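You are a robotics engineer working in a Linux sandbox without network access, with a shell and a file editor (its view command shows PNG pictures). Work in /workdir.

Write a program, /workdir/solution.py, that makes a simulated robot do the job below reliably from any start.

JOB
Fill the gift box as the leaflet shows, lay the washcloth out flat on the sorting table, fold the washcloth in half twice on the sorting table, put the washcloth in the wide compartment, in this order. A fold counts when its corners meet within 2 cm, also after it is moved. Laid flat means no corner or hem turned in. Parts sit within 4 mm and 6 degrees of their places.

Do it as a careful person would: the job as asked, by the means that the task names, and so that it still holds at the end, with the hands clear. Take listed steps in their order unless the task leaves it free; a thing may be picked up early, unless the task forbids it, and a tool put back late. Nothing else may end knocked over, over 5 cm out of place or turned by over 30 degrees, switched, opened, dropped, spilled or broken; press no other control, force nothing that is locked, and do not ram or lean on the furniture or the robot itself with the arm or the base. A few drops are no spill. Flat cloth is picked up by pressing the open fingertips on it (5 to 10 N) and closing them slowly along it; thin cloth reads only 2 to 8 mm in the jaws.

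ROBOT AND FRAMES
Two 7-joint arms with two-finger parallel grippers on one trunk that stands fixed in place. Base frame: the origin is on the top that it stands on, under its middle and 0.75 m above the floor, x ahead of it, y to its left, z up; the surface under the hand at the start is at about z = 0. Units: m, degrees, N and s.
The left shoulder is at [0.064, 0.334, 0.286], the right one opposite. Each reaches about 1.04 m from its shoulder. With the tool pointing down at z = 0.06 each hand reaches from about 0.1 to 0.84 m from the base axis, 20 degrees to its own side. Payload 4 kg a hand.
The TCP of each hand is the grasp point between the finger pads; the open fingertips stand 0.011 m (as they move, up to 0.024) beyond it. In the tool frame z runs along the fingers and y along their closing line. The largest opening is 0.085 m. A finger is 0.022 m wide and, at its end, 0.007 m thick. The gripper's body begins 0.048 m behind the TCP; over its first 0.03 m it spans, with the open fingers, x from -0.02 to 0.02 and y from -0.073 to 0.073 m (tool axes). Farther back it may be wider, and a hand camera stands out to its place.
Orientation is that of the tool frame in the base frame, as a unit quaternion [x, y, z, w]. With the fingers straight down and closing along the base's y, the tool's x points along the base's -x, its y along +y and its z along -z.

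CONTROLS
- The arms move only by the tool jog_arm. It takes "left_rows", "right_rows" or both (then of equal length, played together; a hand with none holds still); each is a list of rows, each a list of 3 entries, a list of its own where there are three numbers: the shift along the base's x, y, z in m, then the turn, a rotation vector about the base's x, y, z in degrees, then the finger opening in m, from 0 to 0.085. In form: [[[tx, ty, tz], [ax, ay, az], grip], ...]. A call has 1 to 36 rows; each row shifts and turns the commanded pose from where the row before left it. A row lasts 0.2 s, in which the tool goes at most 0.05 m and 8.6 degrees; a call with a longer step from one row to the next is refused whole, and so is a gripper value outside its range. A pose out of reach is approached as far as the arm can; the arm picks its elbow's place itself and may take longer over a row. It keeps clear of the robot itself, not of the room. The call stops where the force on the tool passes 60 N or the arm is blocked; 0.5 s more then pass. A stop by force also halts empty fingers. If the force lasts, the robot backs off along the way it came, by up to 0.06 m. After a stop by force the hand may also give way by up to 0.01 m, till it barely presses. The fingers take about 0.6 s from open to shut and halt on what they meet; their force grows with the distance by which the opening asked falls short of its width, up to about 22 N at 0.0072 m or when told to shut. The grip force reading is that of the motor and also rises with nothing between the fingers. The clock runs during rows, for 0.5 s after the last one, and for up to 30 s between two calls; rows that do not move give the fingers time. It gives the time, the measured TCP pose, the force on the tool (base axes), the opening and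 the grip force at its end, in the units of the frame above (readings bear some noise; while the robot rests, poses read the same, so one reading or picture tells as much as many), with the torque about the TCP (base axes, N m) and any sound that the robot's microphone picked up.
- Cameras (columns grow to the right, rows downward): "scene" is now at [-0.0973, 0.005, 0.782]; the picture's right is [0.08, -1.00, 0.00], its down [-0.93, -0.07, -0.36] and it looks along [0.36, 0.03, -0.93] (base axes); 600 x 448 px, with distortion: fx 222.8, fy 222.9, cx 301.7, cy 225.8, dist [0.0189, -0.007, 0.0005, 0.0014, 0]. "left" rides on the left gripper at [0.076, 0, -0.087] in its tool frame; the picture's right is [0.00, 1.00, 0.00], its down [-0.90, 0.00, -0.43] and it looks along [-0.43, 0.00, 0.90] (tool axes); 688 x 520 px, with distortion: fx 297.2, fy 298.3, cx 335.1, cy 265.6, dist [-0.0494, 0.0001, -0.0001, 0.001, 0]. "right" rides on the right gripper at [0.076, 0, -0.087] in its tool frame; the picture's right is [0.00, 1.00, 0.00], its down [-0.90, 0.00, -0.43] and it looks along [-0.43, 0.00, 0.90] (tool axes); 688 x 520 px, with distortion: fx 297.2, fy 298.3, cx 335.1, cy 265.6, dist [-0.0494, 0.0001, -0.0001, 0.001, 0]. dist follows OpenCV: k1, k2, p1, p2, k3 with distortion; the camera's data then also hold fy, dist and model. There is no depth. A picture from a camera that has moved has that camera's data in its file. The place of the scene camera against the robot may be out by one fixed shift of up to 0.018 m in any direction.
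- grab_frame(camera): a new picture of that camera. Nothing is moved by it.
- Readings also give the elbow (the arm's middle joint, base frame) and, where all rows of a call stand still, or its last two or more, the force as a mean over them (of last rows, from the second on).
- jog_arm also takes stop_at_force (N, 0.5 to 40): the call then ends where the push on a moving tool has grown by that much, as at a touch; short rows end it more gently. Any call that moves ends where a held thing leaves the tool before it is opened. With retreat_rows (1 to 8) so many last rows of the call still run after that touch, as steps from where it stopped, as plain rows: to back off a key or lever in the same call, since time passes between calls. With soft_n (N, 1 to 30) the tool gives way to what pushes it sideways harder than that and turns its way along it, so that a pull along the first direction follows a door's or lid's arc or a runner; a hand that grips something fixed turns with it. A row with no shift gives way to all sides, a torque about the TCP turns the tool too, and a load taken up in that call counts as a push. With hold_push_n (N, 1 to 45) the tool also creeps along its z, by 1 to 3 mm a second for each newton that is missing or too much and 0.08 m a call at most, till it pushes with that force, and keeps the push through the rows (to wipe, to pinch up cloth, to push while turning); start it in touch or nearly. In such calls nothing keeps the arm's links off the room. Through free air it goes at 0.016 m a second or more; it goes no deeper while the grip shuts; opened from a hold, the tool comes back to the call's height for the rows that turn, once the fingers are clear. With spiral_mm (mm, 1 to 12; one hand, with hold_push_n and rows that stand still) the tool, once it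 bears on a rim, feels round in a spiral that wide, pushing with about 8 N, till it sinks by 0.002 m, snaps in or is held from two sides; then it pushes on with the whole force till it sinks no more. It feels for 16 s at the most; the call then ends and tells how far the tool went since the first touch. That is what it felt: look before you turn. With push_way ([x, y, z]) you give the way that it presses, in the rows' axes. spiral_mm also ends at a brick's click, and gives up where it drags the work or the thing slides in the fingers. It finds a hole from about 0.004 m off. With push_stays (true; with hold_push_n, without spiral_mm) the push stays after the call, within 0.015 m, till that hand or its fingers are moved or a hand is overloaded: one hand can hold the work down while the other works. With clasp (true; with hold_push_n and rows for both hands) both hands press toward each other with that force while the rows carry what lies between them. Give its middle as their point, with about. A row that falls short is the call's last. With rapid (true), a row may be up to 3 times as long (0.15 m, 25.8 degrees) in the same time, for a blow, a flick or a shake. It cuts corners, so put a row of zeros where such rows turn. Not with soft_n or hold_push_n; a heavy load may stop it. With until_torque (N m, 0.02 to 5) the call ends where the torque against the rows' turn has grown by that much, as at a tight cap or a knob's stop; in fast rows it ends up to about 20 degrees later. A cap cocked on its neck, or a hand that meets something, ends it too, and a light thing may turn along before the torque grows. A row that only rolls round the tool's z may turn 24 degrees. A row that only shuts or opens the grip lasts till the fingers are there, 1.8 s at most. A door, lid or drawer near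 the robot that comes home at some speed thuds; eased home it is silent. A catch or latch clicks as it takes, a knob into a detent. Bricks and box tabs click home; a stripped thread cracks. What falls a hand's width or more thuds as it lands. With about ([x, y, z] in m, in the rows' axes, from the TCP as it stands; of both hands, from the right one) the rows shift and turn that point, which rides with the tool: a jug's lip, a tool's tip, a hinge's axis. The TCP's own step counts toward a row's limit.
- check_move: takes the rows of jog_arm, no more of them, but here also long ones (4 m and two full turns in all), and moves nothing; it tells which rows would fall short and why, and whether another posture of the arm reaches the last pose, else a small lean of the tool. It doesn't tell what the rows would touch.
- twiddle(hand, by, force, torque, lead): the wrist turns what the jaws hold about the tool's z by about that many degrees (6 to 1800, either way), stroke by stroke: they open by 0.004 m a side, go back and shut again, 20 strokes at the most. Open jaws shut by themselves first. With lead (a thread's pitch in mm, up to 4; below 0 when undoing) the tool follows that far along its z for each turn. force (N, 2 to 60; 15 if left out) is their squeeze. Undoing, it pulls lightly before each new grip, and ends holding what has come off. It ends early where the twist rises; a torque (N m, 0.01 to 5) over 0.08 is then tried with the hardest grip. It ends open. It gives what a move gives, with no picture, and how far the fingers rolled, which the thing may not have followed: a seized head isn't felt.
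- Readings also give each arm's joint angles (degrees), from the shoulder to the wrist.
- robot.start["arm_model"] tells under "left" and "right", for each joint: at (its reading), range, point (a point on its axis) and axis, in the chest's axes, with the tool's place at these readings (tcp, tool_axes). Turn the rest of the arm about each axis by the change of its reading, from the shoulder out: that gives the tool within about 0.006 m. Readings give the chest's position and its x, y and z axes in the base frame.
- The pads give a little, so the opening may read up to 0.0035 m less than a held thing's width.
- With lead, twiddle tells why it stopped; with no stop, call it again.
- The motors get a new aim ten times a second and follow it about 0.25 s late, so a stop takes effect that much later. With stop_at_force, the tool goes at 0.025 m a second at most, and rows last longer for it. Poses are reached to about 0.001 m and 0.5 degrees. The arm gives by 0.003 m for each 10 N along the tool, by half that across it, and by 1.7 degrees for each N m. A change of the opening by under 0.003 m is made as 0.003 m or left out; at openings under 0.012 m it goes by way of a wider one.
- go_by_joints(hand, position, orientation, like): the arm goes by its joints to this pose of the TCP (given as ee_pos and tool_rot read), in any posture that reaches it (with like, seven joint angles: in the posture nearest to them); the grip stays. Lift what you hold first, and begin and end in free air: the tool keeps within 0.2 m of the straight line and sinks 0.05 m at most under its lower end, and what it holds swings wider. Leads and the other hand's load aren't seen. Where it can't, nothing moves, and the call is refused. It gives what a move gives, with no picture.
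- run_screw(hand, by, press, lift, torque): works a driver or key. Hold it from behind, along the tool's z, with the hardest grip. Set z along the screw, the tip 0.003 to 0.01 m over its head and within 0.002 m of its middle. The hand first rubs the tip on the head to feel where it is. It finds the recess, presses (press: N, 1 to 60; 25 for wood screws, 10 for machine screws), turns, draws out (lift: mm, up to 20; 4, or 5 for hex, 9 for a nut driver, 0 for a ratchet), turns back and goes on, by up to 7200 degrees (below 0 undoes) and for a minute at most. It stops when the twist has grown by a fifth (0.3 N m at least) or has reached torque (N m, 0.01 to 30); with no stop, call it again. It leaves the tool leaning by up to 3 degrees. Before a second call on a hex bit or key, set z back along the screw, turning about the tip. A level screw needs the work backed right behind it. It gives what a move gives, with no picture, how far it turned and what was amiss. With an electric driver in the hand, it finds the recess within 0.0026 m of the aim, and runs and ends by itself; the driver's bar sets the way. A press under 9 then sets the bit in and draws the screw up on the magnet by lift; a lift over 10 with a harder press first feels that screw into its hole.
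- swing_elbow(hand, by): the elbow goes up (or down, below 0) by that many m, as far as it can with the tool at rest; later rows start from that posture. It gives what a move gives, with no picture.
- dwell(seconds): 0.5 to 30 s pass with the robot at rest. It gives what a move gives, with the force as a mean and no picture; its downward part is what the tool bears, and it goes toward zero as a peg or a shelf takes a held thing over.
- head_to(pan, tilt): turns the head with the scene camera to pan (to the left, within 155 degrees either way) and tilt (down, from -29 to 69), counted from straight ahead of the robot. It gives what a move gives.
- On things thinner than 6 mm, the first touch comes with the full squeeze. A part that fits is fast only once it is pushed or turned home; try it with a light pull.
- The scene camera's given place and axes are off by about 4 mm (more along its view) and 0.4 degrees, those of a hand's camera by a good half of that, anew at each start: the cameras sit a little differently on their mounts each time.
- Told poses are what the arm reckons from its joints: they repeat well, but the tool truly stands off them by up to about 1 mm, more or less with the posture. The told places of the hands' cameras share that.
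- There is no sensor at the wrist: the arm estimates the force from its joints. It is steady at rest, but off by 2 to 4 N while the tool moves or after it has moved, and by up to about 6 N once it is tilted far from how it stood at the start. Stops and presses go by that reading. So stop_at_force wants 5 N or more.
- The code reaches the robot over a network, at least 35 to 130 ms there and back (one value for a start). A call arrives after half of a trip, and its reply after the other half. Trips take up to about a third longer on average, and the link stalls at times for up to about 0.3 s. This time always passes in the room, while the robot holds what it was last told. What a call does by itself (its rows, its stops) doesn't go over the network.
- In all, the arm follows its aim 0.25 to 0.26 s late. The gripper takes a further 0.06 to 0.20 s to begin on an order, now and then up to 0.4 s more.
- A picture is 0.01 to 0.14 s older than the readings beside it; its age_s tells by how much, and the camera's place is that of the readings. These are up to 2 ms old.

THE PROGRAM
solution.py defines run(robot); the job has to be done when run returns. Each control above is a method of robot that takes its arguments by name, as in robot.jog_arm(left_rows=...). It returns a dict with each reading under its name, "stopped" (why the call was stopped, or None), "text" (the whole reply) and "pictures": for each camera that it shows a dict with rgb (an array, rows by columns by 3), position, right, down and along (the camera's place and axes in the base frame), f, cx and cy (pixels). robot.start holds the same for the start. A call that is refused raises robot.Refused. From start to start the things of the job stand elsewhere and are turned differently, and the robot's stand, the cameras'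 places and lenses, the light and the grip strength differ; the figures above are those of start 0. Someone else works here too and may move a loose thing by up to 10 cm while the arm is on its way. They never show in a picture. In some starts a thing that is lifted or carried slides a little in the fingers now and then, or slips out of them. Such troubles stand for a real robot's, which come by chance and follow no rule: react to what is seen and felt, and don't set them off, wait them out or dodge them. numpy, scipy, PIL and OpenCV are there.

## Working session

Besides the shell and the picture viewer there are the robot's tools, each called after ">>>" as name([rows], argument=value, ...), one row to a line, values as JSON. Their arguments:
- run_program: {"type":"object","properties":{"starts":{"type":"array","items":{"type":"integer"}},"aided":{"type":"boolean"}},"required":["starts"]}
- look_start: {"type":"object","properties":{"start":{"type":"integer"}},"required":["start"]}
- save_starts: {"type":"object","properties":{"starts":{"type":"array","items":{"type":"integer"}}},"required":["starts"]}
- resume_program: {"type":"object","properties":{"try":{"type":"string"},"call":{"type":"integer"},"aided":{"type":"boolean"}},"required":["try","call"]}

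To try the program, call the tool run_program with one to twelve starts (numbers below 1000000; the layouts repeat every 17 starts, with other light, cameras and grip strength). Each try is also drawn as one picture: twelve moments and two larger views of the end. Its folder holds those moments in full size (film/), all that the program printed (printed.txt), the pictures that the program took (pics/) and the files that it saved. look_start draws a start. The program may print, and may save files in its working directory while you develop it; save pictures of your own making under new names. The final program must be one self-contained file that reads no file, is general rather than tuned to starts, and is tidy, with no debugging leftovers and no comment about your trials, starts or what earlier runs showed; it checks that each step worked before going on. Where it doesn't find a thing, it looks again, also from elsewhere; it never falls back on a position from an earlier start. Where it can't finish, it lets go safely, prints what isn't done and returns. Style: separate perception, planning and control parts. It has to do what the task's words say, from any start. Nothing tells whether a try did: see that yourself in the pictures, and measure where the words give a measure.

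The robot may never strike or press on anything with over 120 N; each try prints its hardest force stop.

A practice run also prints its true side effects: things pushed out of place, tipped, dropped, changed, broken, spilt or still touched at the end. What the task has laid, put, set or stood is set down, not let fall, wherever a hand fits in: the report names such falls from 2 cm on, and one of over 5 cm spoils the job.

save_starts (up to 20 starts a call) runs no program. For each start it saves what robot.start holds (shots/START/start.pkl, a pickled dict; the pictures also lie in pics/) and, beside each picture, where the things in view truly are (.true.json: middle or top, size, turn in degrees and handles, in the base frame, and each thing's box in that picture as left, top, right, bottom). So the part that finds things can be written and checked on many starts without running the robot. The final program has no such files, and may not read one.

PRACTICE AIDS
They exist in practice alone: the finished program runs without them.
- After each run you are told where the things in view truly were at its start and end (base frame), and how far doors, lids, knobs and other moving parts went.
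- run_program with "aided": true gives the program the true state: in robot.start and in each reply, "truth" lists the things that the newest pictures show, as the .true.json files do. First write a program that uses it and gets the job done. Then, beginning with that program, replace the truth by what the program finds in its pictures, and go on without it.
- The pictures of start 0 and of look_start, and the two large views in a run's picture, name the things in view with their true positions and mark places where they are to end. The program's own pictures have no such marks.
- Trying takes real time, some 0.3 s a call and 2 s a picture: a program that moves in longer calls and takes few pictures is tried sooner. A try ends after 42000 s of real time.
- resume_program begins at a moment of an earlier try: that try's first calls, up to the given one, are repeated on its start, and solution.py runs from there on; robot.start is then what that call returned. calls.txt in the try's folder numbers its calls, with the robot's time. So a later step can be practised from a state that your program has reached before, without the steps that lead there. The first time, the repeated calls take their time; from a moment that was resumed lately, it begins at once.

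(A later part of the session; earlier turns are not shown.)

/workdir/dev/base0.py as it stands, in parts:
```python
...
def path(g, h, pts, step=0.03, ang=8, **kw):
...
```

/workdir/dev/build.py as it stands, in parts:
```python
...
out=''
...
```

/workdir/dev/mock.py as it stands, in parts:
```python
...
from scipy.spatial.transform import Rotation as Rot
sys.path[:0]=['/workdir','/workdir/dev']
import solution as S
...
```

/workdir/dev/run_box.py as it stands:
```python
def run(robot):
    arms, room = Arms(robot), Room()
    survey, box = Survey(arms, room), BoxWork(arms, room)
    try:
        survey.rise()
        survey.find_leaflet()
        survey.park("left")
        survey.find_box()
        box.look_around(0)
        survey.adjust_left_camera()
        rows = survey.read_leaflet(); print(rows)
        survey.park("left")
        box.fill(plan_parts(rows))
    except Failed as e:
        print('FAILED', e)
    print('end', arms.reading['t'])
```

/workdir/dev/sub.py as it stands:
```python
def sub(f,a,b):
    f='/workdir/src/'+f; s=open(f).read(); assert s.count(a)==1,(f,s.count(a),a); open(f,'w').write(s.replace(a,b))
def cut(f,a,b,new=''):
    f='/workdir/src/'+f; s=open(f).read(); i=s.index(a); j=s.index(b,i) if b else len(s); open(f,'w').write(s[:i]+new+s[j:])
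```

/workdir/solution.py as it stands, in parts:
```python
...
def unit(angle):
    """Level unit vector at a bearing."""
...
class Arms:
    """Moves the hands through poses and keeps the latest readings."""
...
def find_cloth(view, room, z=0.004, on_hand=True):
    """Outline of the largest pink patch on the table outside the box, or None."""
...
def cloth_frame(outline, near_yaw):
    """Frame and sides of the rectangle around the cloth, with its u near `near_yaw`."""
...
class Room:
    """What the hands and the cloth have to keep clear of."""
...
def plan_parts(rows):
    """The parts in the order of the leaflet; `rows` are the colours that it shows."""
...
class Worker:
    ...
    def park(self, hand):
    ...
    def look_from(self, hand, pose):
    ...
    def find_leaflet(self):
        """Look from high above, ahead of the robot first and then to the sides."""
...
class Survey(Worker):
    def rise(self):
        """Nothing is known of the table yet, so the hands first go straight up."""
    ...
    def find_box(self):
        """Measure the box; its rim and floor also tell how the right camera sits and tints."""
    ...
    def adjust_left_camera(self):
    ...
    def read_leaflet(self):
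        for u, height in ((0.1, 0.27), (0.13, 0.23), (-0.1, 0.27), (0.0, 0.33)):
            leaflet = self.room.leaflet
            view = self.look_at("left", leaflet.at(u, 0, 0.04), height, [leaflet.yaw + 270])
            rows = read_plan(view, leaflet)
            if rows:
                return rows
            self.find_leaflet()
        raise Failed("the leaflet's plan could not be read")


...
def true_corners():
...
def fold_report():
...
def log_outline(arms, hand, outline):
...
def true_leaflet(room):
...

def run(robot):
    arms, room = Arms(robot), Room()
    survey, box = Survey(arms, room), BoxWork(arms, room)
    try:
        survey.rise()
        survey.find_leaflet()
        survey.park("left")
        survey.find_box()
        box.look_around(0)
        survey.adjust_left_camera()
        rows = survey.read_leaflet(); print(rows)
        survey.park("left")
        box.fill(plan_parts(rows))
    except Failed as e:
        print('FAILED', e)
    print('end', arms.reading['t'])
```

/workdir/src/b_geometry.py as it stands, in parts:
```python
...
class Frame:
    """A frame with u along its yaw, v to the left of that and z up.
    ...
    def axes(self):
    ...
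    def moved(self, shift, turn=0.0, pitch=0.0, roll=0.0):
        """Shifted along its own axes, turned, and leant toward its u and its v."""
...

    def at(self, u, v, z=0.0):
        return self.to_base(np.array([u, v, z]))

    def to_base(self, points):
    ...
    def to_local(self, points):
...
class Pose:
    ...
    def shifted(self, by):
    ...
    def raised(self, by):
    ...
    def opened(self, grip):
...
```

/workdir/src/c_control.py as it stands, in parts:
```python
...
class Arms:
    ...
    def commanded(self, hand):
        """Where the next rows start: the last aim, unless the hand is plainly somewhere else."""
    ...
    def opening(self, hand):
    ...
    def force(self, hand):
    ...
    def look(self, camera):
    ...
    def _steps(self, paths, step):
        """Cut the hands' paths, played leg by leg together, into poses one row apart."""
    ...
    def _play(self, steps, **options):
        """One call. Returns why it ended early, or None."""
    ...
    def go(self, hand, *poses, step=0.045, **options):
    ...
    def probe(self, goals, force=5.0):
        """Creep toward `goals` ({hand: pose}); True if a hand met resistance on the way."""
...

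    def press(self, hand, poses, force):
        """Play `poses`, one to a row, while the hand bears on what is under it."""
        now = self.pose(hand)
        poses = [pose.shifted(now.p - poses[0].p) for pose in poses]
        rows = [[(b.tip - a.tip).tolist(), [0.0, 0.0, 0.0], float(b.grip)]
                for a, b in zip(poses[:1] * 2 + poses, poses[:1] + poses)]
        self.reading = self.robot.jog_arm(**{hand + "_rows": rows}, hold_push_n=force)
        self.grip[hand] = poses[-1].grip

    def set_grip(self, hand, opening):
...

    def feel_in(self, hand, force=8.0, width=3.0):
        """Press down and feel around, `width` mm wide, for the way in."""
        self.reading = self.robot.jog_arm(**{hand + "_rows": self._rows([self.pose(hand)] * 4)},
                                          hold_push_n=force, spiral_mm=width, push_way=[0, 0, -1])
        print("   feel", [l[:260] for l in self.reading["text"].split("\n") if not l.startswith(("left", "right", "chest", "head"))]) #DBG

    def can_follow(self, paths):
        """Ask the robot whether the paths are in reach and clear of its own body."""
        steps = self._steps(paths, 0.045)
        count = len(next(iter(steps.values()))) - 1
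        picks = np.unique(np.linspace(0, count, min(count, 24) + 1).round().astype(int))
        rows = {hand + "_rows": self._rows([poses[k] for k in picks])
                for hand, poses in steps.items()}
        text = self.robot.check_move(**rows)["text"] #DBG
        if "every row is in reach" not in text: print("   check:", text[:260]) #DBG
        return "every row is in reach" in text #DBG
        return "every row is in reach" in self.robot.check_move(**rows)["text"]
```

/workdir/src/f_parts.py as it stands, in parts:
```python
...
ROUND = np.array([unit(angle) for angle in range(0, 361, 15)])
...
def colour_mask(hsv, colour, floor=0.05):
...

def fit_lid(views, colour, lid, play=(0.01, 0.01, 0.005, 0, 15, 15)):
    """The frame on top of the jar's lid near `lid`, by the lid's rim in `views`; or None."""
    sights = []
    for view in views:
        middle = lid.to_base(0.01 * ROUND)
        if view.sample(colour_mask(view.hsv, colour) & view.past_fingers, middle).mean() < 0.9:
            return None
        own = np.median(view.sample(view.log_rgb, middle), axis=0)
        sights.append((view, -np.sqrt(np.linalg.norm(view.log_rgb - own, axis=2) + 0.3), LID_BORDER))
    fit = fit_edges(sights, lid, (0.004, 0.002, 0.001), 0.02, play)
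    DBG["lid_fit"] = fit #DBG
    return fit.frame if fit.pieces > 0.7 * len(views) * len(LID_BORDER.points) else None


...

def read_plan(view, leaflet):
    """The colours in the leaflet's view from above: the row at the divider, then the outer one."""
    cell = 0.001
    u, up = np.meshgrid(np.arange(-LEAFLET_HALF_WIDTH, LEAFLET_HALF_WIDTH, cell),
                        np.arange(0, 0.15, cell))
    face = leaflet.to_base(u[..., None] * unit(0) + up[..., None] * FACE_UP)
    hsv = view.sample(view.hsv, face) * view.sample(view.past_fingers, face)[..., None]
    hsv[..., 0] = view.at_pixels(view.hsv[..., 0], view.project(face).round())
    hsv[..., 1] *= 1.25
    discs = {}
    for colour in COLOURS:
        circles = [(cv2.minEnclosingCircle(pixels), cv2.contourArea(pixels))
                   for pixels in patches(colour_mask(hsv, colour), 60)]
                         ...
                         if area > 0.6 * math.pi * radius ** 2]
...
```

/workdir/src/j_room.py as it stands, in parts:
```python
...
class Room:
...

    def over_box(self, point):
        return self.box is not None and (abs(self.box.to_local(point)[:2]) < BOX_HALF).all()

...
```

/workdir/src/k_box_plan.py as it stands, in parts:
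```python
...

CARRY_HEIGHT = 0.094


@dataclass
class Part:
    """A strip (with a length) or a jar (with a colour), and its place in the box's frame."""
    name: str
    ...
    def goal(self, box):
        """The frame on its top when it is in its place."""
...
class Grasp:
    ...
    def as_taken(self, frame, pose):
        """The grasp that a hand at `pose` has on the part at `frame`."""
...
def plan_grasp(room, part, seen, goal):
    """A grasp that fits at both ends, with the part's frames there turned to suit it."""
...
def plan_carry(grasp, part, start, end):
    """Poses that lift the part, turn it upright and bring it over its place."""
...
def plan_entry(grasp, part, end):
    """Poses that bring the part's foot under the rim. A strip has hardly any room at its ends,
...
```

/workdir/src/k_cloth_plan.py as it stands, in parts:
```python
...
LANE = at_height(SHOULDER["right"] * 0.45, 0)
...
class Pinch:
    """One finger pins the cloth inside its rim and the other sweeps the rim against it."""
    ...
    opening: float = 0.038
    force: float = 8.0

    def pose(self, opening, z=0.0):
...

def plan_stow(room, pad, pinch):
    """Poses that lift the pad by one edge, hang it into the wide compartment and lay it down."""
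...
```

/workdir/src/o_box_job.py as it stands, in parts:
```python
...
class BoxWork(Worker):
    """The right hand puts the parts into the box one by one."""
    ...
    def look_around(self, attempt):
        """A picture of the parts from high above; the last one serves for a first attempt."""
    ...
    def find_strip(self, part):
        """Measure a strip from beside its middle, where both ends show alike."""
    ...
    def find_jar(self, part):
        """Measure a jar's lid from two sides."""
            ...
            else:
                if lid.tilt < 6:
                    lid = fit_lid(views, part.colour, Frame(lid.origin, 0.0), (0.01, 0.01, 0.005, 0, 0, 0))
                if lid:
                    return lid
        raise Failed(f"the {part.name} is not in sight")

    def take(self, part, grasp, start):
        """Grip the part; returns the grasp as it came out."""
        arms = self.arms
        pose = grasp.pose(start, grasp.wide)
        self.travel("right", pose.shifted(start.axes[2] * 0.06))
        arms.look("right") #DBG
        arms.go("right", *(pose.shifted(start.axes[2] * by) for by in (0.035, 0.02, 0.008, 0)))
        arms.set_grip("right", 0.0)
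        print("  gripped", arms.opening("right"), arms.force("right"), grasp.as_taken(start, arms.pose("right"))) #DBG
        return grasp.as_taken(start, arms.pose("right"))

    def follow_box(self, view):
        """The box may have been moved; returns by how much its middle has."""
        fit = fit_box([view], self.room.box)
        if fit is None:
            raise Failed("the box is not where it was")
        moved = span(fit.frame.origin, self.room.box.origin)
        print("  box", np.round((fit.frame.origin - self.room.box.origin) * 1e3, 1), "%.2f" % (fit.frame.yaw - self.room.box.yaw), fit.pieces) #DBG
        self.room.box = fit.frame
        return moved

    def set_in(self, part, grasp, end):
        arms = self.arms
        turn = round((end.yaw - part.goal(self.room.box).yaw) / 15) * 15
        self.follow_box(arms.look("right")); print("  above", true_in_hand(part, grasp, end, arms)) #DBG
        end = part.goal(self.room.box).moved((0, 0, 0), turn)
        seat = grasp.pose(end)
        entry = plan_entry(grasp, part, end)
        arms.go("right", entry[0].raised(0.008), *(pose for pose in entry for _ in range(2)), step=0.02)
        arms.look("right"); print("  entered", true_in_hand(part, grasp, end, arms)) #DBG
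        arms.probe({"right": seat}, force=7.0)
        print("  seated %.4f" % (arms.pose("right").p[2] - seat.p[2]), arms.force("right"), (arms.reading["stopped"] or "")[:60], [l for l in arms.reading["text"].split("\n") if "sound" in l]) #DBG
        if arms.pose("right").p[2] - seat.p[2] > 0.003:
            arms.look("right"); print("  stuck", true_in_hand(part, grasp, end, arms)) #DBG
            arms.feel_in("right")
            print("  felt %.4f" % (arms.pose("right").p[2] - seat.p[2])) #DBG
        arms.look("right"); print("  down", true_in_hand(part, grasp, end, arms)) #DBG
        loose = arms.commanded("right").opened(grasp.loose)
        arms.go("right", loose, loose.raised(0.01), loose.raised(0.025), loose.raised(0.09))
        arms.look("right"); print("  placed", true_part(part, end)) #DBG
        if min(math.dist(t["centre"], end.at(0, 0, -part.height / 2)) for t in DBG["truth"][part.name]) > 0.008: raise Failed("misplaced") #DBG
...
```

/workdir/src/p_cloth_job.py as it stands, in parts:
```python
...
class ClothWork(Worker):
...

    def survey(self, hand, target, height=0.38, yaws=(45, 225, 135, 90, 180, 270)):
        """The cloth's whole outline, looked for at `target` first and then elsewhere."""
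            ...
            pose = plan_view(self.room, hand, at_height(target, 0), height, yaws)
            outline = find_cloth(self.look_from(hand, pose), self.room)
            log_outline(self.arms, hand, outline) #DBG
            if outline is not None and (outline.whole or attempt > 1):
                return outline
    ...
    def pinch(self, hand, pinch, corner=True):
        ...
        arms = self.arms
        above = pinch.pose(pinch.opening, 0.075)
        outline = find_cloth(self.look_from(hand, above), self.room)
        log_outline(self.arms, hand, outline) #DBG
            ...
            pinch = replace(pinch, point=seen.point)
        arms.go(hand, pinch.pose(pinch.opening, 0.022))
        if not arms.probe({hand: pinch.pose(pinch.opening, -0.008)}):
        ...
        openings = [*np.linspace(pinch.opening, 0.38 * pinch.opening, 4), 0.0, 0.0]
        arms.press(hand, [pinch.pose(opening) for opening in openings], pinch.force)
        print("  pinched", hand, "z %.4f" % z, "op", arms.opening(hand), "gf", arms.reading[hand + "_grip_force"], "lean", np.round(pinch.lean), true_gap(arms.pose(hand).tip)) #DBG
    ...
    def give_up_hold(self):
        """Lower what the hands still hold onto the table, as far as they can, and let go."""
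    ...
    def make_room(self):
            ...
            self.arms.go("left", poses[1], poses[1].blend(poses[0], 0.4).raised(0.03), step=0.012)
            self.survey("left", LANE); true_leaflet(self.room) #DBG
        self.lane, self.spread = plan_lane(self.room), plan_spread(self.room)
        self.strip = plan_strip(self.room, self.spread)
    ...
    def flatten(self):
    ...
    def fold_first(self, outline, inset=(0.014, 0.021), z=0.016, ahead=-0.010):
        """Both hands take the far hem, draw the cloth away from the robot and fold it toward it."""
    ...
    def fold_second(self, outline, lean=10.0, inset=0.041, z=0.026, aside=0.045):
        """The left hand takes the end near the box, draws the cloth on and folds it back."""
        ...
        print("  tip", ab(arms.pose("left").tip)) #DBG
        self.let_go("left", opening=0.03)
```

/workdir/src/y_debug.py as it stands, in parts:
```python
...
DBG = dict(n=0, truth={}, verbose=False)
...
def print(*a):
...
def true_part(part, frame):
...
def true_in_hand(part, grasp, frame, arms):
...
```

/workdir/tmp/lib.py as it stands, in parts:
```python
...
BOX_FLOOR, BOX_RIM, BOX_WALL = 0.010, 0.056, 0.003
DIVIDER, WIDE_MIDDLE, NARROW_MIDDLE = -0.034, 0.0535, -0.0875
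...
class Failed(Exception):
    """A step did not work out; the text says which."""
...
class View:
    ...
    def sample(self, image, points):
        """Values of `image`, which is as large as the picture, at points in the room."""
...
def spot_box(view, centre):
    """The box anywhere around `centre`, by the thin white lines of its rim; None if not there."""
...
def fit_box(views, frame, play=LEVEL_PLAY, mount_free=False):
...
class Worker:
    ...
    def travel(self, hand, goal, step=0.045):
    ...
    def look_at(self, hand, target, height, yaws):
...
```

```bash
cd /workdir; cat > tmp/ed.py <<'EOF'
import sys; sys.path.insert(0,'/workdir/dev')
from sub import *
cut('c_control.py','    def feel_in(','    def can_follow(')
cut('o_box_job.py','    def take(self',None,'''    def take(self, part, grasp, start):
        """Grip the part; returns the grasp as it came out."""
        arms = self.arms
        pose = grasp.pose(start, grasp.wide)
        self.travel("right", pose.shifted(start.axes[2] * 0.06))
        if not part_shows(arms.look("right"), part, start):
            raise Failed("it has been moved")
        arms.go("right", pose.shifted(start.axes[2] * 0.03))
        if arms.probe({"right": pose}, force=8.0):
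            raise Failed("something is in the fingers' way")
        arms.set_grip("right", 0.0)
        print("  gripped", arms.opening("right"), arms.force("right")) #DBG
        self.check_held(part)
        return grasp.as_taken(start, arms.pose("right"))

    def holds(self, part):
        return self.arms.grip["right"] == 0 and -0.0016 < self.arms.opening("right") - part.width < 0.003

    def check_held(self, part):
        if not self.holds(part):
            raise Failed("it is not in the fingers")

    def follow_box(self):
        """Measure the box again: it stands on a loose board."""
        view, old = self.arms.look("right"), self.room.box
        fit = fit_box([view], old)
        print("  box", fit and (np.round((fit.frame.origin - old.origin) * 1e3, 1), "%.2f" % (fit.frame.yaw - old.yaw), fit.pieces)) #DBG
        if fit is None:
            target = old.at(0, 0, BOX_RIM)
            fit = spot_box(self.look_at("right", target, 0.35, [self.arms.pose("right").yaw]), target)
            if fit is None:
                raise Failed("the box is not in sight")
        self.room.move_box(fit.frame)

    def seat(self, part, grasp, end):
        """Lower the part till it stands; where it catches, try a little to the side."""
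        arms = self.arms
        for along, across in JAR_OFFSETS if part.colour else STRIP_OFFSETS:
            seat = grasp.pose(end.moved((along, across, 0)))
            if along or across:
                above = arms.pose("right").p[2] - seat.p[2] + 0.005
                arms.go("right", arms.commanded("right").raised(0.005), seat.raised(above))
            arms.probe({"right": seat}, force=7.0)
            self.check_held(part)
            print("  seat %.4f" % (arms.pose("right").p[2] - seat.p[2]), along, across, arms.force("right"), bool(arms.reading["stopped"])) #DBG
            if arms.pose("right").p[2] - seat.p[2] < 0.01:
                return
        raise Failed("it does not go in")

    def let_go(self, grasp):
        loose = self.arms.commanded("right").opened(grasp.loose)
        self.arms.go("right", loose, loose.raised(0.01), loose.raised(0.025), loose.raised(0.09))

    def carry(self, part, grasp, start, end):
        poses = plan_carry(grasp, part, start, end)
        self.arms.go("right", *poses[:2], step=0.025)
        self.arms.look("right"); print("  lifted", true_in_hand(part, grasp, start, self.arms)) #DBG
        self.arms.go("right", *poses[2:], step=0.035)
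        self.check_held(part)

    def set_in(self, part, grasp, end):
        arms = self.arms
        turn = round((end.yaw - part.goal(self.room.box).yaw) / 15) * 15
        self.follow_box()
        print("  above", true_in_hand(part, grasp, end, arms)) #DBG
        end = part.goal(self.room.box).moved((0, 0, 0), turn)
        first, *entry = plan_entry(grasp, part, end)
        arms.go("right", first.raised(0.016), first.raised(0.008), step=0.02)
        if arms.creep("right", [first] + entry, force=7.0) and not part.colour:
            arms.look("right"); print("  caught", true_in_hand(part, grasp, end, arms)) #DBG
            raise Failed("it catches on the rim")
        self.seat(part, grasp, end)
        arms.look("right"); print("  down", true_in_hand(part, grasp, end, arms)) #DBG
        self.let_go(grasp)
        arms.look("right"); print("  placed", true_part(part, end)) #DBG
        if min(math.dist(t["centre"], end.at(0, 0, -part.height / 2)) for t in DBG["truth"][part.name]) > 0.008: raise Exception("misplaced") #DBG

    def hand_back(self, part, grasp, start):
        """Stand a part that sits askew in the fingers down, to take it anew: a strip in its
        holder, a jar in the wide compartment."""
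        arms = self.arms
        if part.colour:
            start = Frame(self.room.box.at(0, WIDE_MIDDLE, BOX_FLOOR + part.height), start.yaw)
        pose, over = arms.commanded("right"), plan_carry(grasp, part, start, start)[-1]
        arms.go("right", pose.raised(over.p[2] - pose.p[2]), over, over.raised(-0.04), step=0.03)
        arms.probe({"right": grasp.pose(start)}, force=7.0)
        arms.look("right"); print("  handed back", arms.pose("right").p[2] - grasp.pose(start).p[2], true_in_hand(part, grasp, start, arms)) #DBG
        self.let_go(grasp)

    def back_off(self):
        """Open the fingers a little and draw them straight out."""
        pose = self.arms.pose("right")
        pose = pose.opened(max(pose.grip, self.arms.opening("right") + 0.005, 0.013))
        with suppress(Stopped):
            self.arms.go("right", pose, pose.raised(max(0.0, 0.16 - pose.p[2])), step=0.025)

    def pack(self, part):
        seen = self.find_jar(part) if part.colour else self.find_strip(part)
        self.room.jars.pop(part.colour, None)
        grasp, start, end = plan_grasp(self.room, part, seen, part.goal(self.room.box))
        grasp, box = self.take(part, grasp, start), self.room.box
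        try:
            self.carry(part, grasp, start, end)
            self.set_in(part, grasp, end)
        except Failed:
            if self.holds(part):
                self.hand_back(part, grasp, start.carried(box, self.room.box))
            raise
        self.placed.append(part)
        self.room.note_packed(part)

    def fill(self, parts):
        for part in parts:
            print(part.name, "t", self.arms.reading["t"]) #DBG
            for _ in range(4):
                try:
                    self.pack(part)
                    break
                except Failed as trouble:
                    print(f"The {part.name} needs another try: {trouble}")
                    self.back_off()
                    self.overview = None
                    self.arms.look("right"); print("   truth", DBG["truth"].get(part.name)) #DBG
            else:
                raise Failed(f"the {part.name} is not in the box")


''')
sub('o_box_job.py','''            if lid.tilt < 6:
                    lid = fit_lid(views, part.colour, Frame(lid.origin, 0.0), (0.01, 0.01, 0.005, 0, 0, 0))
                if lid:
                    return lid
''','''            upright = lid.tilt < 8 and fit_lid(views, part.colour, Frame(lid.origin, 0.0),
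                                                   (0.01, 0.01, 0.005, 0, 0, 0), 0.5)
                return upright or lid
''')
sub('f_parts.py','def fit_lid(views, colour, lid, play=(0.01, 0.01, 0.005, 0, 15, 15)):','def fit_lid(views, colour, lid, play=(0.01, 0.01, 0.005, 0, 15, 15), share=0.7):')
sub('f_parts.py','fit.pieces > 0.7 * len(views)','fit.pieces > share * len(views)')
sub('f_parts.py','def read_plan(','''def part_shows(view, part, frame):
    """Whether the part is still at `frame`, in a picture from close above."""
    if part.colour:
        lid = frame.to_base(0.013 * ROUND)
        return view.sample(colour_mask(view.hsv, part.colour), lid).mean() > 0.9
    return True


def read_plan(''')
sub('c_control.py','''    def press(self''','''    def creep(self, hand, poses, force):
        """Like probe, for one hand along several poses."""
        return bool(self._play(self._steps({hand: poses}, 0.02), stop_at_force=force))

    def press(self''')
sub('b_geometry.py','''    def at(self, u''','''    def carried(self, old, new):
        """Where this frame gets to when what it stands on goes from `old` to `new`."""
        return Frame(new.to_base(old.to_local(self.origin)), self.yaw + new.yaw - old.yaw, self.lean)

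    def at(self, u''')
sub('j_room.py','''    def over_box(''','''    def move_box(self, box):
        """The jars share the board with the box."""
        self.jars = {colour: box.to_base(self.box.to_local(lid)) for colour, lid in self.jars.items()}
        self.box = box

    def note_packed(self, part):
        top = part.goal(self.box)
        if part.colour:
            self.jars[part.colour] = top.origin
        else:
            ends = [top.at(side * part.length / 2, 0) for side in (-1, 1)]
            self.partitions.append(tuple(self.box.to_local(ends)))

    def over_box(''')
sub('k_box_plan.py','CARRY_HEIGHT = 0.094\n','''CARRY_HEIGHT = 0.094

# Shifts along and across the hand's plane that are tried in turn where a part does not go in.
STRIP_OFFSETS = ((0, 0), (0, 0), (0, 0.001), (0, -0.001), (0.001, 0), (-0.001, 0), (0, 0.002), (0, -0.002))
JAR_OFFSETS = ((0, 0), (0.004, 0), (-0.004, 0), (0, 0.003), (0, -0.003))
''')
EOF
python3 tmp/ed.py; python3 dev/build.py dev/run_box.py; cat dev/mock.py | head -60
```

```text
"""kinematic stand-in that only catches python slips"""
import pickle, numpy as np, cv2, sys, os, json, glob
from scipy.spatial.transform import Rotation as Rot
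sys.path[:0]=['/workdir','/workdir/dev']
import solution as S
from layouts import truth
class Mock:
    class Refused(Exception): pass
    def __init__(s,n):
        s.start=pickle.load(open(f'/workdir/shots/{n}/start.pkl','rb')); s.start['truth']=[t for v in truth(n).values() for t in v]
        s.p={h:np.array(s.start[h+'_ee_pos']) for h in S.HANDS}; s.R={h:Rot.from_quat(s.start[h+'_tool_rot']) for h in S.HANDS}; s.g=dict(left=.085,right=.085); s.t=0
        s.poly=[S.P(*q) for q in ((.12,-.08),(.22,-.1),(.27,0),(.15,.04))]
    def read(s,stopped=None):
        r=dict(t=round(s.t,1),stopped=stopped,text='')
        for h in S.HANDS: r.update({h+'_ee_pos':s.p[h].tolist(),h+'_tool_rot':s.R[h].as_quat().tolist(),h+'_opening':max(s.g[h],0.003),h+'_ft_force':[0,0,0],h+'_grip_force':20})
        return r
    def jog_arm(s,stop_at_force=None,**kw):
        s.t+=.5
        for h in S.HANDS:
            rows=kw.get(h+'_rows') or []; assert len(rows)<=36
            for d,w,g in rows:
                assert np.linalg.norm(d)<=.05 and np.linalg.norm(w)<=8.6 and 0<=g<=.085,(d,w,g)
                s.p[h]=s.p[h]+d; s.R[h]=Rot.from_rotvec(w,degrees=True)*s.R[h]; s.g[h]=g
        s.t+=.2*max(len(kw.get(h+'_rows') or []) for h in S.HANDS)
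        if hasattr(s,'hook'): s.hook(s)
        return s.read('force has grown' if stop_at_force else None)
    def dwell(s,seconds): s.t+=seconds; return s.read()
    def head_to(s,**k): return s.read()
    def check_move(s,**k): return dict(text='every row is in reach')
    def grab_frame(s,camera):
        p=dict(s.start['pictures'][camera])
        if camera!='scene':
            R=s.R[camera].as_matrix(); p['position']=s.p[camera]+R@[.076,0,-.087]; p['right'],p['down'],p['along']=R@[0,1,0],R@[-.902,0,-.431],R@[-.431,0,.902]
        im=np.zeros_like(p['rgb']); im[:]=(150,130,80); v=S.View(p)
        q=np.concatenate([np.linspace(a,b,20) for a,b in zip(s.poly,s.poly[1:]+s.poly[:1])])+[0,0,.004]
        cv2.fillPoly(im,[v.project(q).round().astype(np.int32)],(200,120,150)); p['rgb']=im
        return dict(pictures={camera:p},text='')
def flat_hook(s):
    held=[h for h in S.HANDS if s.g[h]==0]
    if len(held)==1 and s.p[held[0]][2]<.07 and getattr(s,'high',0):
        h=held[0]; F=S.Frame(S.at_height(s.p[h],0),S.bearing(S.LANE+S.unit(0)*.1-s.p[h])); s.poly=[F.at(-.017,0),F.at(.235,-.08),F.at(.35,0),F.at(.235,.08)]; s.high=0
        s.poly=[F.at(-.017,0),F.at(.24,-.06),F.at(.25,-.025),F.at(.35,0),F.at(.25,.025),F.at(.24,.06)]
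    if len(held)==1 and s.p[held[0]][2]>.3: s.high=1
    if len(held)==2 and s.p['left'][2]>.2: s.two=1
    if len(held)==2 and s.p['left'][2]<.05 and getattr(s,'two',0):
        a,b=s.p['left'],s.p['right']; F=S.Frame(S.at_height((a+b)/2,0),S.bearing(b-a)); s.poly=[F.at(-.132,.012),F.at(-.132,-.252),F.at(.132,-.252),F.at(.132,.012)]; s.two=0
if __name__=='__main__':
    os.makedirs('/workdir/tmp/mock',exist_ok=True); os.chdir('/workdir/tmp/mock'); [os.remove(f) for f in glob.glob('*')]
    m=Mock(int(sys.argv[1])); m.hook=flat_hook; S.run(m); print(m.t); print(open('log.txt').read()[-3000:])
```

```bash
cd /workdir; cat > tmp/ed.py <<'EOF'
import sys; sys.path.insert(0,'/workdir/dev')
from sub import *
cut('f_parts.py','def part_shows(','def read_plan(','''def lid_shows(view, colour, lid):
    return view.sample(colour_mask(view.hsv, colour), lid.to_base(0.013 * ROUND)).mean() > 0.9


''')
sub('o_box_job.py','''        if not part_shows(arms.look("right"), part, start):
''','''        if part.colour and not lid_shows(arms.look("right"), part.colour, start):
''')
sub('k_cloth_plan.py','''    force: float = 8.0
''','''    height: float = 0.022
''')
sub('k_cloth_plan.py','''def plan_stow(room, pad, pinch):''','''def pad_pinch(pad, sides):
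    """The pinch that takes all four layers, at the open edge that faces away from the box."""
    return Pinch(pad.at(0.002 - sides[0] / 2, -0.015), pad.yaw, pad.yaw + 90, unit(pad.yaw) * 20,
                 depth=0.035, opening=0.05, height=0.05)


def plan_stow(room, pad, pinch):''')
sub('p_cloth_job.py','''        above = pinch.pose(pinch.opening, 0.075)
''','''        above = pinch.pose(pinch.opening, pinch.height + 0.053)
''')
sub('p_cloth_job.py','arms.go(hand, pinch.pose(pinch.opening, 0.022))','arms.go(hand, pinch.pose(pinch.opening, pinch.height))')
sub('p_cloth_job.py','for opening in openings], pinch.force)','for opening in openings], force=8.0)')
sub('p_cloth_job.py','''            self.survey("left", LANE); true_leaflet(self.room) #DBG
''','''            self.find_leaflet()
''')
sub('p_cloth_job.py','def survey(self, hand, target, height=0.38, yaws=(45, 225, 135, 90, 180, 270)):','def survey(self, hand, target, height=0.38, z=0.004, yaws=(45, 225, 135, 90, 180, 270)):')
sub('p_cloth_job.py','''            outline = find_cloth(self.look_from(hand, pose), self.room)
            log_outline(self.arms, hand, outline) #DBG
            if outline is not None and (outline.whole''','''            outline = find_cloth(self.look_from(hand, pose), self.room, z)
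            log_outline(self.arms, hand, outline) #DBG
            if outline is not None and (outline.whole''')
sub('p_cloth_job.py','''        self.let_go("left", opening=0.03)
''','''        self.let_go("left", opening=0.03)

    def check_fold(self, target, z, most):
        """The folded cloth's outline. Corners that miss each other make it longer or wider."""
        self.park("right")
        outline = self.survey("left", target, 0.26, z)
        _, sides = cloth_frame(outline, self.strip.yaw)
        print("  FOLD rect", np.round(sides, 4), "area %.4f" % outline.area, fold_report()) #DBG
        if (sides > most).any():
            raise Failed("the corners do not meet")
        return outline

    def stow(self, outline):
        arms = self.arms
        pad, sides = cloth_frame(outline, self.strip.yaw)
        pinch = self.pinch("left", pad_pinch(pad, sides), corner=False)
        poses = plan_stow(self.room, pad, pinch)
        arms.go("left", *poses[:3], step=0.02)
        self.check_held("left")
        print("  up", arms.opening("left")) #DBG
        arms.go("left", *poses[3:5], step=0.025)
        arms.go("left", *poses[5:], step=0.015)
        self.let_go("left", opening=0.04)
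        self.look_at("left", self.room.box.at(0, WIDE_MIDDLE), 0.25, (45, 135, 225))
        print("  STOWED", fold_report(), np.round(self.room.box.to_local(true_corners()), 3).tolist()) #DBG

    def pack(self):
        self.make_room()
        for _ in range(3):
            outline = self.flatten()
            try:
                self.fold_first(outline)
                self.fold_second(self.check_fold(self.strip.at(0, 0.065), 0.012, (0.295, 0.155)))
                return self.stow(self.check_fold(self.strip.at(0.05, 0.065), 0.02, (0.165, 0.165)))
            except Failed as trouble:
                print("Folding starts over:", trouble)
                self.give_up_hold()
        raise Failed("the washcloth is not folded and packed")
''')
open('/workdir/src/z_main.py','w').write('''def run(robot):
    arms, room = Arms(robot), Room()
    survey, box, cloth = Survey(arms, room), BoxWork(arms, room), ClothWork(arms, room)
    try:
        survey.rise()
        survey.find_leaflet()
        survey.park("left")
        survey.find_box()
        box.look_around(0)
        survey.adjust_left_camera()
        rows = survey.read_leaflet()
        survey.park("left")
        box.fill(plan_parts(rows))
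        box.park("right")
        print("BOX DONE", arms.reading["t"]) #DBG
        cloth.pack()
    except Failed as trouble:
        print("Not done:", trouble)
    print("end", arms.reading["t"]) #DBG
''')
EOF
python3 tmp/ed.py; python3 dev/build.py dev; python3 -m pyflakes solution.py 2>/dev/null | head; python3 -c "import solution"
```

```text
(no output)
```

>>> run_program(starts=[100,101,102], aided=true)

```text
start 100: the program ran to its end; ended at 669 s after 386 calls; force stops 0; side effects: none; picture: runs/044_start100/film.png
truly, at the start (base frame, m): long strip middle [0.566, -0.481, 0.028], turned -45.0 degrees; short strip middle [0.495, -0.552, 0.028], turned -45.0 degrees; short strip middle [0.53, -0.516, 0.028], turned -45.0 degrees; pink jar middle [0.453, -0.598, 0.04], turned -7.0 degrees; yellow jar middle [0.467, -0.726, 0.04], turned 151.0 degrees; green jar middle [0.4, -0.544, 0.04], turned -32.0 degrees; purple jar middle [0.346, -0.598, 0.04], turned -107.0 degrees; orange jar middle [0.506, -0.651, 0.04], turned 18.0 degrees; blue jar middle [0.4, -0.651, 0.04], turned -82.0 degrees; washcloth middle [0.074, -0.16, 0.022], its own corners [[0.108, -0.196, 0.003], [0.073, -0.082, 0.006], [0.002, -0.173, 0.032], [0.076, -0.266, 0.003]], 29% lying open; sorting table top [0.362, -0.189, 0.0], turned -45.0 degrees; wide compartment top [0.365, -0.381, 0.01], turned -45.0 degrees; gift leaflet middle [0.462, -0.073, 0.133], turned -45.0 degrees; gift board middle [0.407, -0.499, 0.01], turned -45.0 degrees; gift box middle [0.327, -0.419, 0.031], turned -45.0 degrees
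truly, at the end (base frame, m): long strip middle [0.264, -0.481, 0.03], turned -45.0 degrees; short strip middle [0.284, -0.501, 0.03], turned -135.0 degrees; short strip middle [0.243, -0.46, 0.03], turned -135.0 degrees; pink jar middle [0.242, -0.423, 0.043], turned -7.0 degrees; yellow jar middle [0.281, -0.461, 0.043], turned 150.0 degrees; green jar middle [0.323, -0.504, 0.043], turned -33.0 degrees; purple jar middle [0.204, -0.459, 0.043], turned -108.0 degrees; orange jar middle [0.243, -0.498, 0.043], turned 17.0 degrees; blue jar middle [0.286, -0.54, 0.043], turned -82.0 degrees; washcloth middle [0.172, -0.17, 0.011], its own corners [[-0.008, -0.152, 0.03], [0.249, -0.194, 0.024], [0.316, -0.196, 0.003], [0.227, -0.085, 0.004]], 44% lying open; sorting table top [0.362, -0.189, 0.0], turned -45.0 degrees; wide compartment top [0.364, -0.382, 0.01], turned -45.0 degrees; gift box middle [0.326, -0.42, 0.031], turned -45.0 degrees; gift board middle [0.407, -0.499, 0.01], turned -45.0 degrees

start 101: the program crashed; ended at 108 s after 72 calls; force stops 0; side effects: none; picture: runs/044_start101/film.png
truly, at the start (base frame, m): long strip middle [0.566, -0.481, 0.028], turned -45.0 degrees; short strip middle [0.495, -0.551, 0.028], turned -45.0 degrees; short strip middle [0.531, -0.516, 0.028], turned -45.0 degrees; pink jar middle [0.453, -0.597, 0.04], turned -7.0 degrees; yellow jar middle [0.442, -0.737, 0.04], turned -15.0 degrees; green jar middle [0.4, -0.544, 0.04], turned -32.0 degrees; purple jar middle [0.333, -0.623, 0.04], turned -76.0 degrees; orange jar middle [0.54, -0.656, 0.04], turned 41.0 degrees; blue jar middle [0.386, -0.677, 0.04], turned 130.0 degrees; washcloth middle [0.128, -0.146, 0.021], its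 own corners [[0.155, -0.189, 0.003], [0.143, -0.074, 0.003], [0.061, -0.136, 0.031], [0.096, -0.255, 0.003]], 29% lying open; sorting table top [0.362, -0.189, 0.0], turned -45.0 degrees; wide compartment top [0.365, -0.381, 0.01], turned -45.0 degrees; gift leaflet middle [0.407, -0.04, 0.133], turned -58.0 degrees; gift box middle [0.328, -0.419, 0.031], turned -45.0 degrees; gift board middle [0.407, -0.498, 0.01], turned -45.0 degrees
truly, at the end (base frame, m): long strip middle [0.57, -0.462, 0.09], turned -47.0 degrees; short strip middle [0.496, -0.55, 0.028], turned -45.0 degrees; short strip middle [0.531, -0.514, 0.028], turned -45.0 degrees; pink jar middle [0.461, -0.631, 0.04], turned -35.0 degrees; yellow jar middle [0.441, -0.737, 0.04], turned -15.0 degrees; green jar middle [0.504, -0.607, 0.029], turned -143.0 degrees; purple jar middle [0.333, -0.623, 0.04], turned -76.0 degrees; orange jar middle [0.54, -0.656, 0.04], turned 41.0 degrees; blue jar middle [0.386, -0.677, 0.04], turned 130.0 degrees; washcloth middle [0.128, -0.146, 0.021], its own corners [[0.155, -0.189, 0.003], [0.143, -0.074, 0.003], [0.061, -0.136, 0.031], [0.096, -0.255, 0.003]], 29% lying open; sorting table top [0.362, -0.189, 0.0], turned -45.0 degrees; wide compartment top [0.664, -0.37, 0.019], turned -46.0 degrees; gift leaflet middle [0.407, -0.04, 0.133], turned -58.0 degrees; gift board middle [0.407, -0.498, 0.01], turned -45.0 degrees; gift box middle [0.629, -0.404, 0.049], turned -46.0 degrees
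Traceback (most recent call last):
  File "solution.py", line 1665, in fill
    self.pack(part)
    ~~~~~~~~~^^^^^^
  File "solution.py", line 1646, in pack
    seen = self.find_jar(part) if part.colour else self.find_strip(part)
                                                   ~~~~~~~~~~~~~~~^^^^^^
  File "solution.py", line 1527, in find_strip
    raise Failed(f"the {part.name} is not in sight")
<run_path>.Failed: the long strip is not in sight

During handling of the above exception, another exception occurred:

Traceback (most recent call last):
  File "solution.py", line 2094, in run
    box.fill(plan_parts(rows))
    ~~~~~~~~^^^^^^^^^^^^^^^^^^
  File "solution.py", line 1669, in fill
    self.back_off()
    ~~~~~~~~~~~~~^^
  File "solution.py", line 1643, in back_off
    self.arms.go("right", pose, pose.raised(max(0.0, 0.16 - pose.p[2])), step=0.025)
    ~~~~~~~~~~~~^^^^^^^^^^^^^^^^^^^^^^^^^^^^^^^^^^^^^^^^^^^^^^^^^^^^^^^^^^^^^^^^^^^^
  File "solution.py", line 285, in go
    self.move({hand: list(poses)}, step, **options)
    ~~~~~~~~~^^^^^^^^^^^^^^^^^^^^^^^^^^^^^^^^^^^^^^
  File "solution.py", line 279, in move
    trouble = self._play({hand: poses[first:first + self.ROWS_PER_CALL + 1]
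  File "solution.py", line 259, in _play
    self.reading = self.robot.jog_arm(**rows, **options)
                   ~~~~~~~~~~~~~~~~~~^^^^^^^^^^^^^^^^^^^
Refused: 0.0897 is not a number from 0 to 0.085

start 102: the program crashed; ended at 306 s after 218 calls; force stops 0; side effects: none; picture: runs/044_start102/film.png
truly, at the start (base frame, m): long strip middle [0.566, -0.481, 0.028], turned -45.0 degrees; short strip middle [0.495, -0.551, 0.028], turned -45.0 degrees; short strip middle [0.531, -0.516, 0.028], turned -45.0 degrees; pink jar middle [0.453, -0.597, 0.04], turned -7.0 degrees; yellow jar middle [0.417, -0.743, 0.037], turned 25.0 degrees; green jar middle [0.4, -0.544, 0.04], turned -32.0 degrees; purple jar middle [0.347, -0.598, 0.04], turned -107.0 degrees; orange jar middle [0.54, -0.68, 0.037], turned 95.0 degrees; blue jar middle [0.4, -0.651, 0.04], turned -82.0 degrees; washcloth middle [0.089, -0.157, 0.021], its own corners [[0.121, -0.195, 0.003], [0.082, -0.085, 0.005], [0.023, -0.172, 0.03], [0.092, -0.267, 0.003]], 28% lying open; sorting table top [0.362, -0.189, 0.0], turned -45.0 degrees; wide compartment top [0.365, -0.381, 0.01], turned -45.0 degrees; gift leaflet middle [0.389, -0.051, 0.133], turned -35.0 degrees; gift box middle [0.328, -0.419, 0.031], turned -45.0 degrees; gift board middle [0.407, -0.498, 0.01], turned -45.0 degrees
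truly, at the end (base frame, m): long strip middle [0.265, -0.482, 0.03], turned -45.0 degrees; short strip middle [0.286, -0.503, 0.03], turned -135.0 degrees; short strip middle [0.244, -0.462, 0.03], turned -135.0 degrees; pink jar middle [0.243, -0.424, 0.044], turned -10.0 degrees; yellow jar middle [0.283, -0.465, 0.044], turned 26.0 degrees; green jar middle [0.324, -0.505, 0.044], turned -33.0 degrees; purple jar middle [0.205, -0.461, 0.044], turned -108.0 degrees; orange jar middle [0.539, -0.681, 0.037], turned 96.0 degrees; blue jar middle [0.399, -0.651, 0.04], turned -83.0 degrees; washcloth middle [0.089, -0.157, 0.021], its own corners [[0.121, -0.195, 0.003], [0.082, -0.085, 0.005], [0.023, -0.172, 0.03], [0.092, -0.267, 0.003]], 28% lying open; sorting table top [0.362, -0.189, 0.0], turned -45.0 degrees; wide compartment top [0.365, -0.383, 0.01], turned -45.0 degrees; teal t-shirt middle [0.607, -0.788, 0.037], its own corners (two of the hem, then the upper outer ends) [[0.662, -0.845, 0.002], [0.603, -0.801, 0.001], [0.638, -0.688, 0.001], [0.586, -0.885, 0.001]], the middle of its top edge [0.557, -0.72, 0.005], 19% lying open; gift board middle [0.407, -0.499, 0.01], turned -45.0 degrees; gift box middle [0.327, -0.421, 0.031], turned -45.0 degrees; gift leaflet middle [0.389, -0.051, 0.133], turned -35.0 degrees
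truly, parts that move: right drawer of the table slides from 0 (shut) to 310 (open) mm: 0 at the start, 0 to 0 on the way, 0 at the end
Traceback (most recent call last):
  File "solution.py", line 1665, in fill
    self.pack(part)
    ~~~~~~~~~^^^^^^
  File "solution.py", line 1646, in pack
    seen = self.find_jar(part) if part.colour else self.find_strip(part)
           ~~~~~~~~~~~~~^^^^^^
  File "solution.py", line 1547, in find_jar
    raise Failed(f"the {part.name} is not in sight")
<run_path>.Failed: the orange jar is not in sight

During handling of the above exception, another exception occurred:

Traceback (most recent call last):
  File "solution.py", line 2094, in run
    box.fill(plan_parts(rows))
    ~~~~~~~~^^^^^^^^^^^^^^^^^^
  File "solution.py", line 1669, in fill
    self.back_off()
    ~~~~~~~~~~~~~^^
  File "solution.py", line 1643, in back_off
    self.arms.go("right", pose, pose.raised(max(0.0, 0.16 - pose.p[2])), step=0.025)
    ~~~~~~~~~~~~^^^^^^^^^^^^^^^^^^^^^^^^^^^^^^^^^^^^^^^^^^^^^^^^^^^^^^^^^^^^^^^^^^^^
  File "solution.py", line 285, in go
    self.move({hand: list(poses)}, step, **options)
    ~~~~~~~~~^^^^^^^^^^^^^^^^^^^^^^^^^^^^^^^^^^^^^^
  File "solution.py", line 279, in move
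    trouble = self._play({hand: poses[first:first + self.ROWS_PER_CALL + 1]
  File "solution.py", line 259, in _play
    self.reading = self.robot.jog_arm(**rows, **options)
                   ~~~~~~~~~~~~~~~~~~^^^^^^^^^^^^^^^^^^^
Refused: 0.0898 is not a number from 0 to 0.085
```

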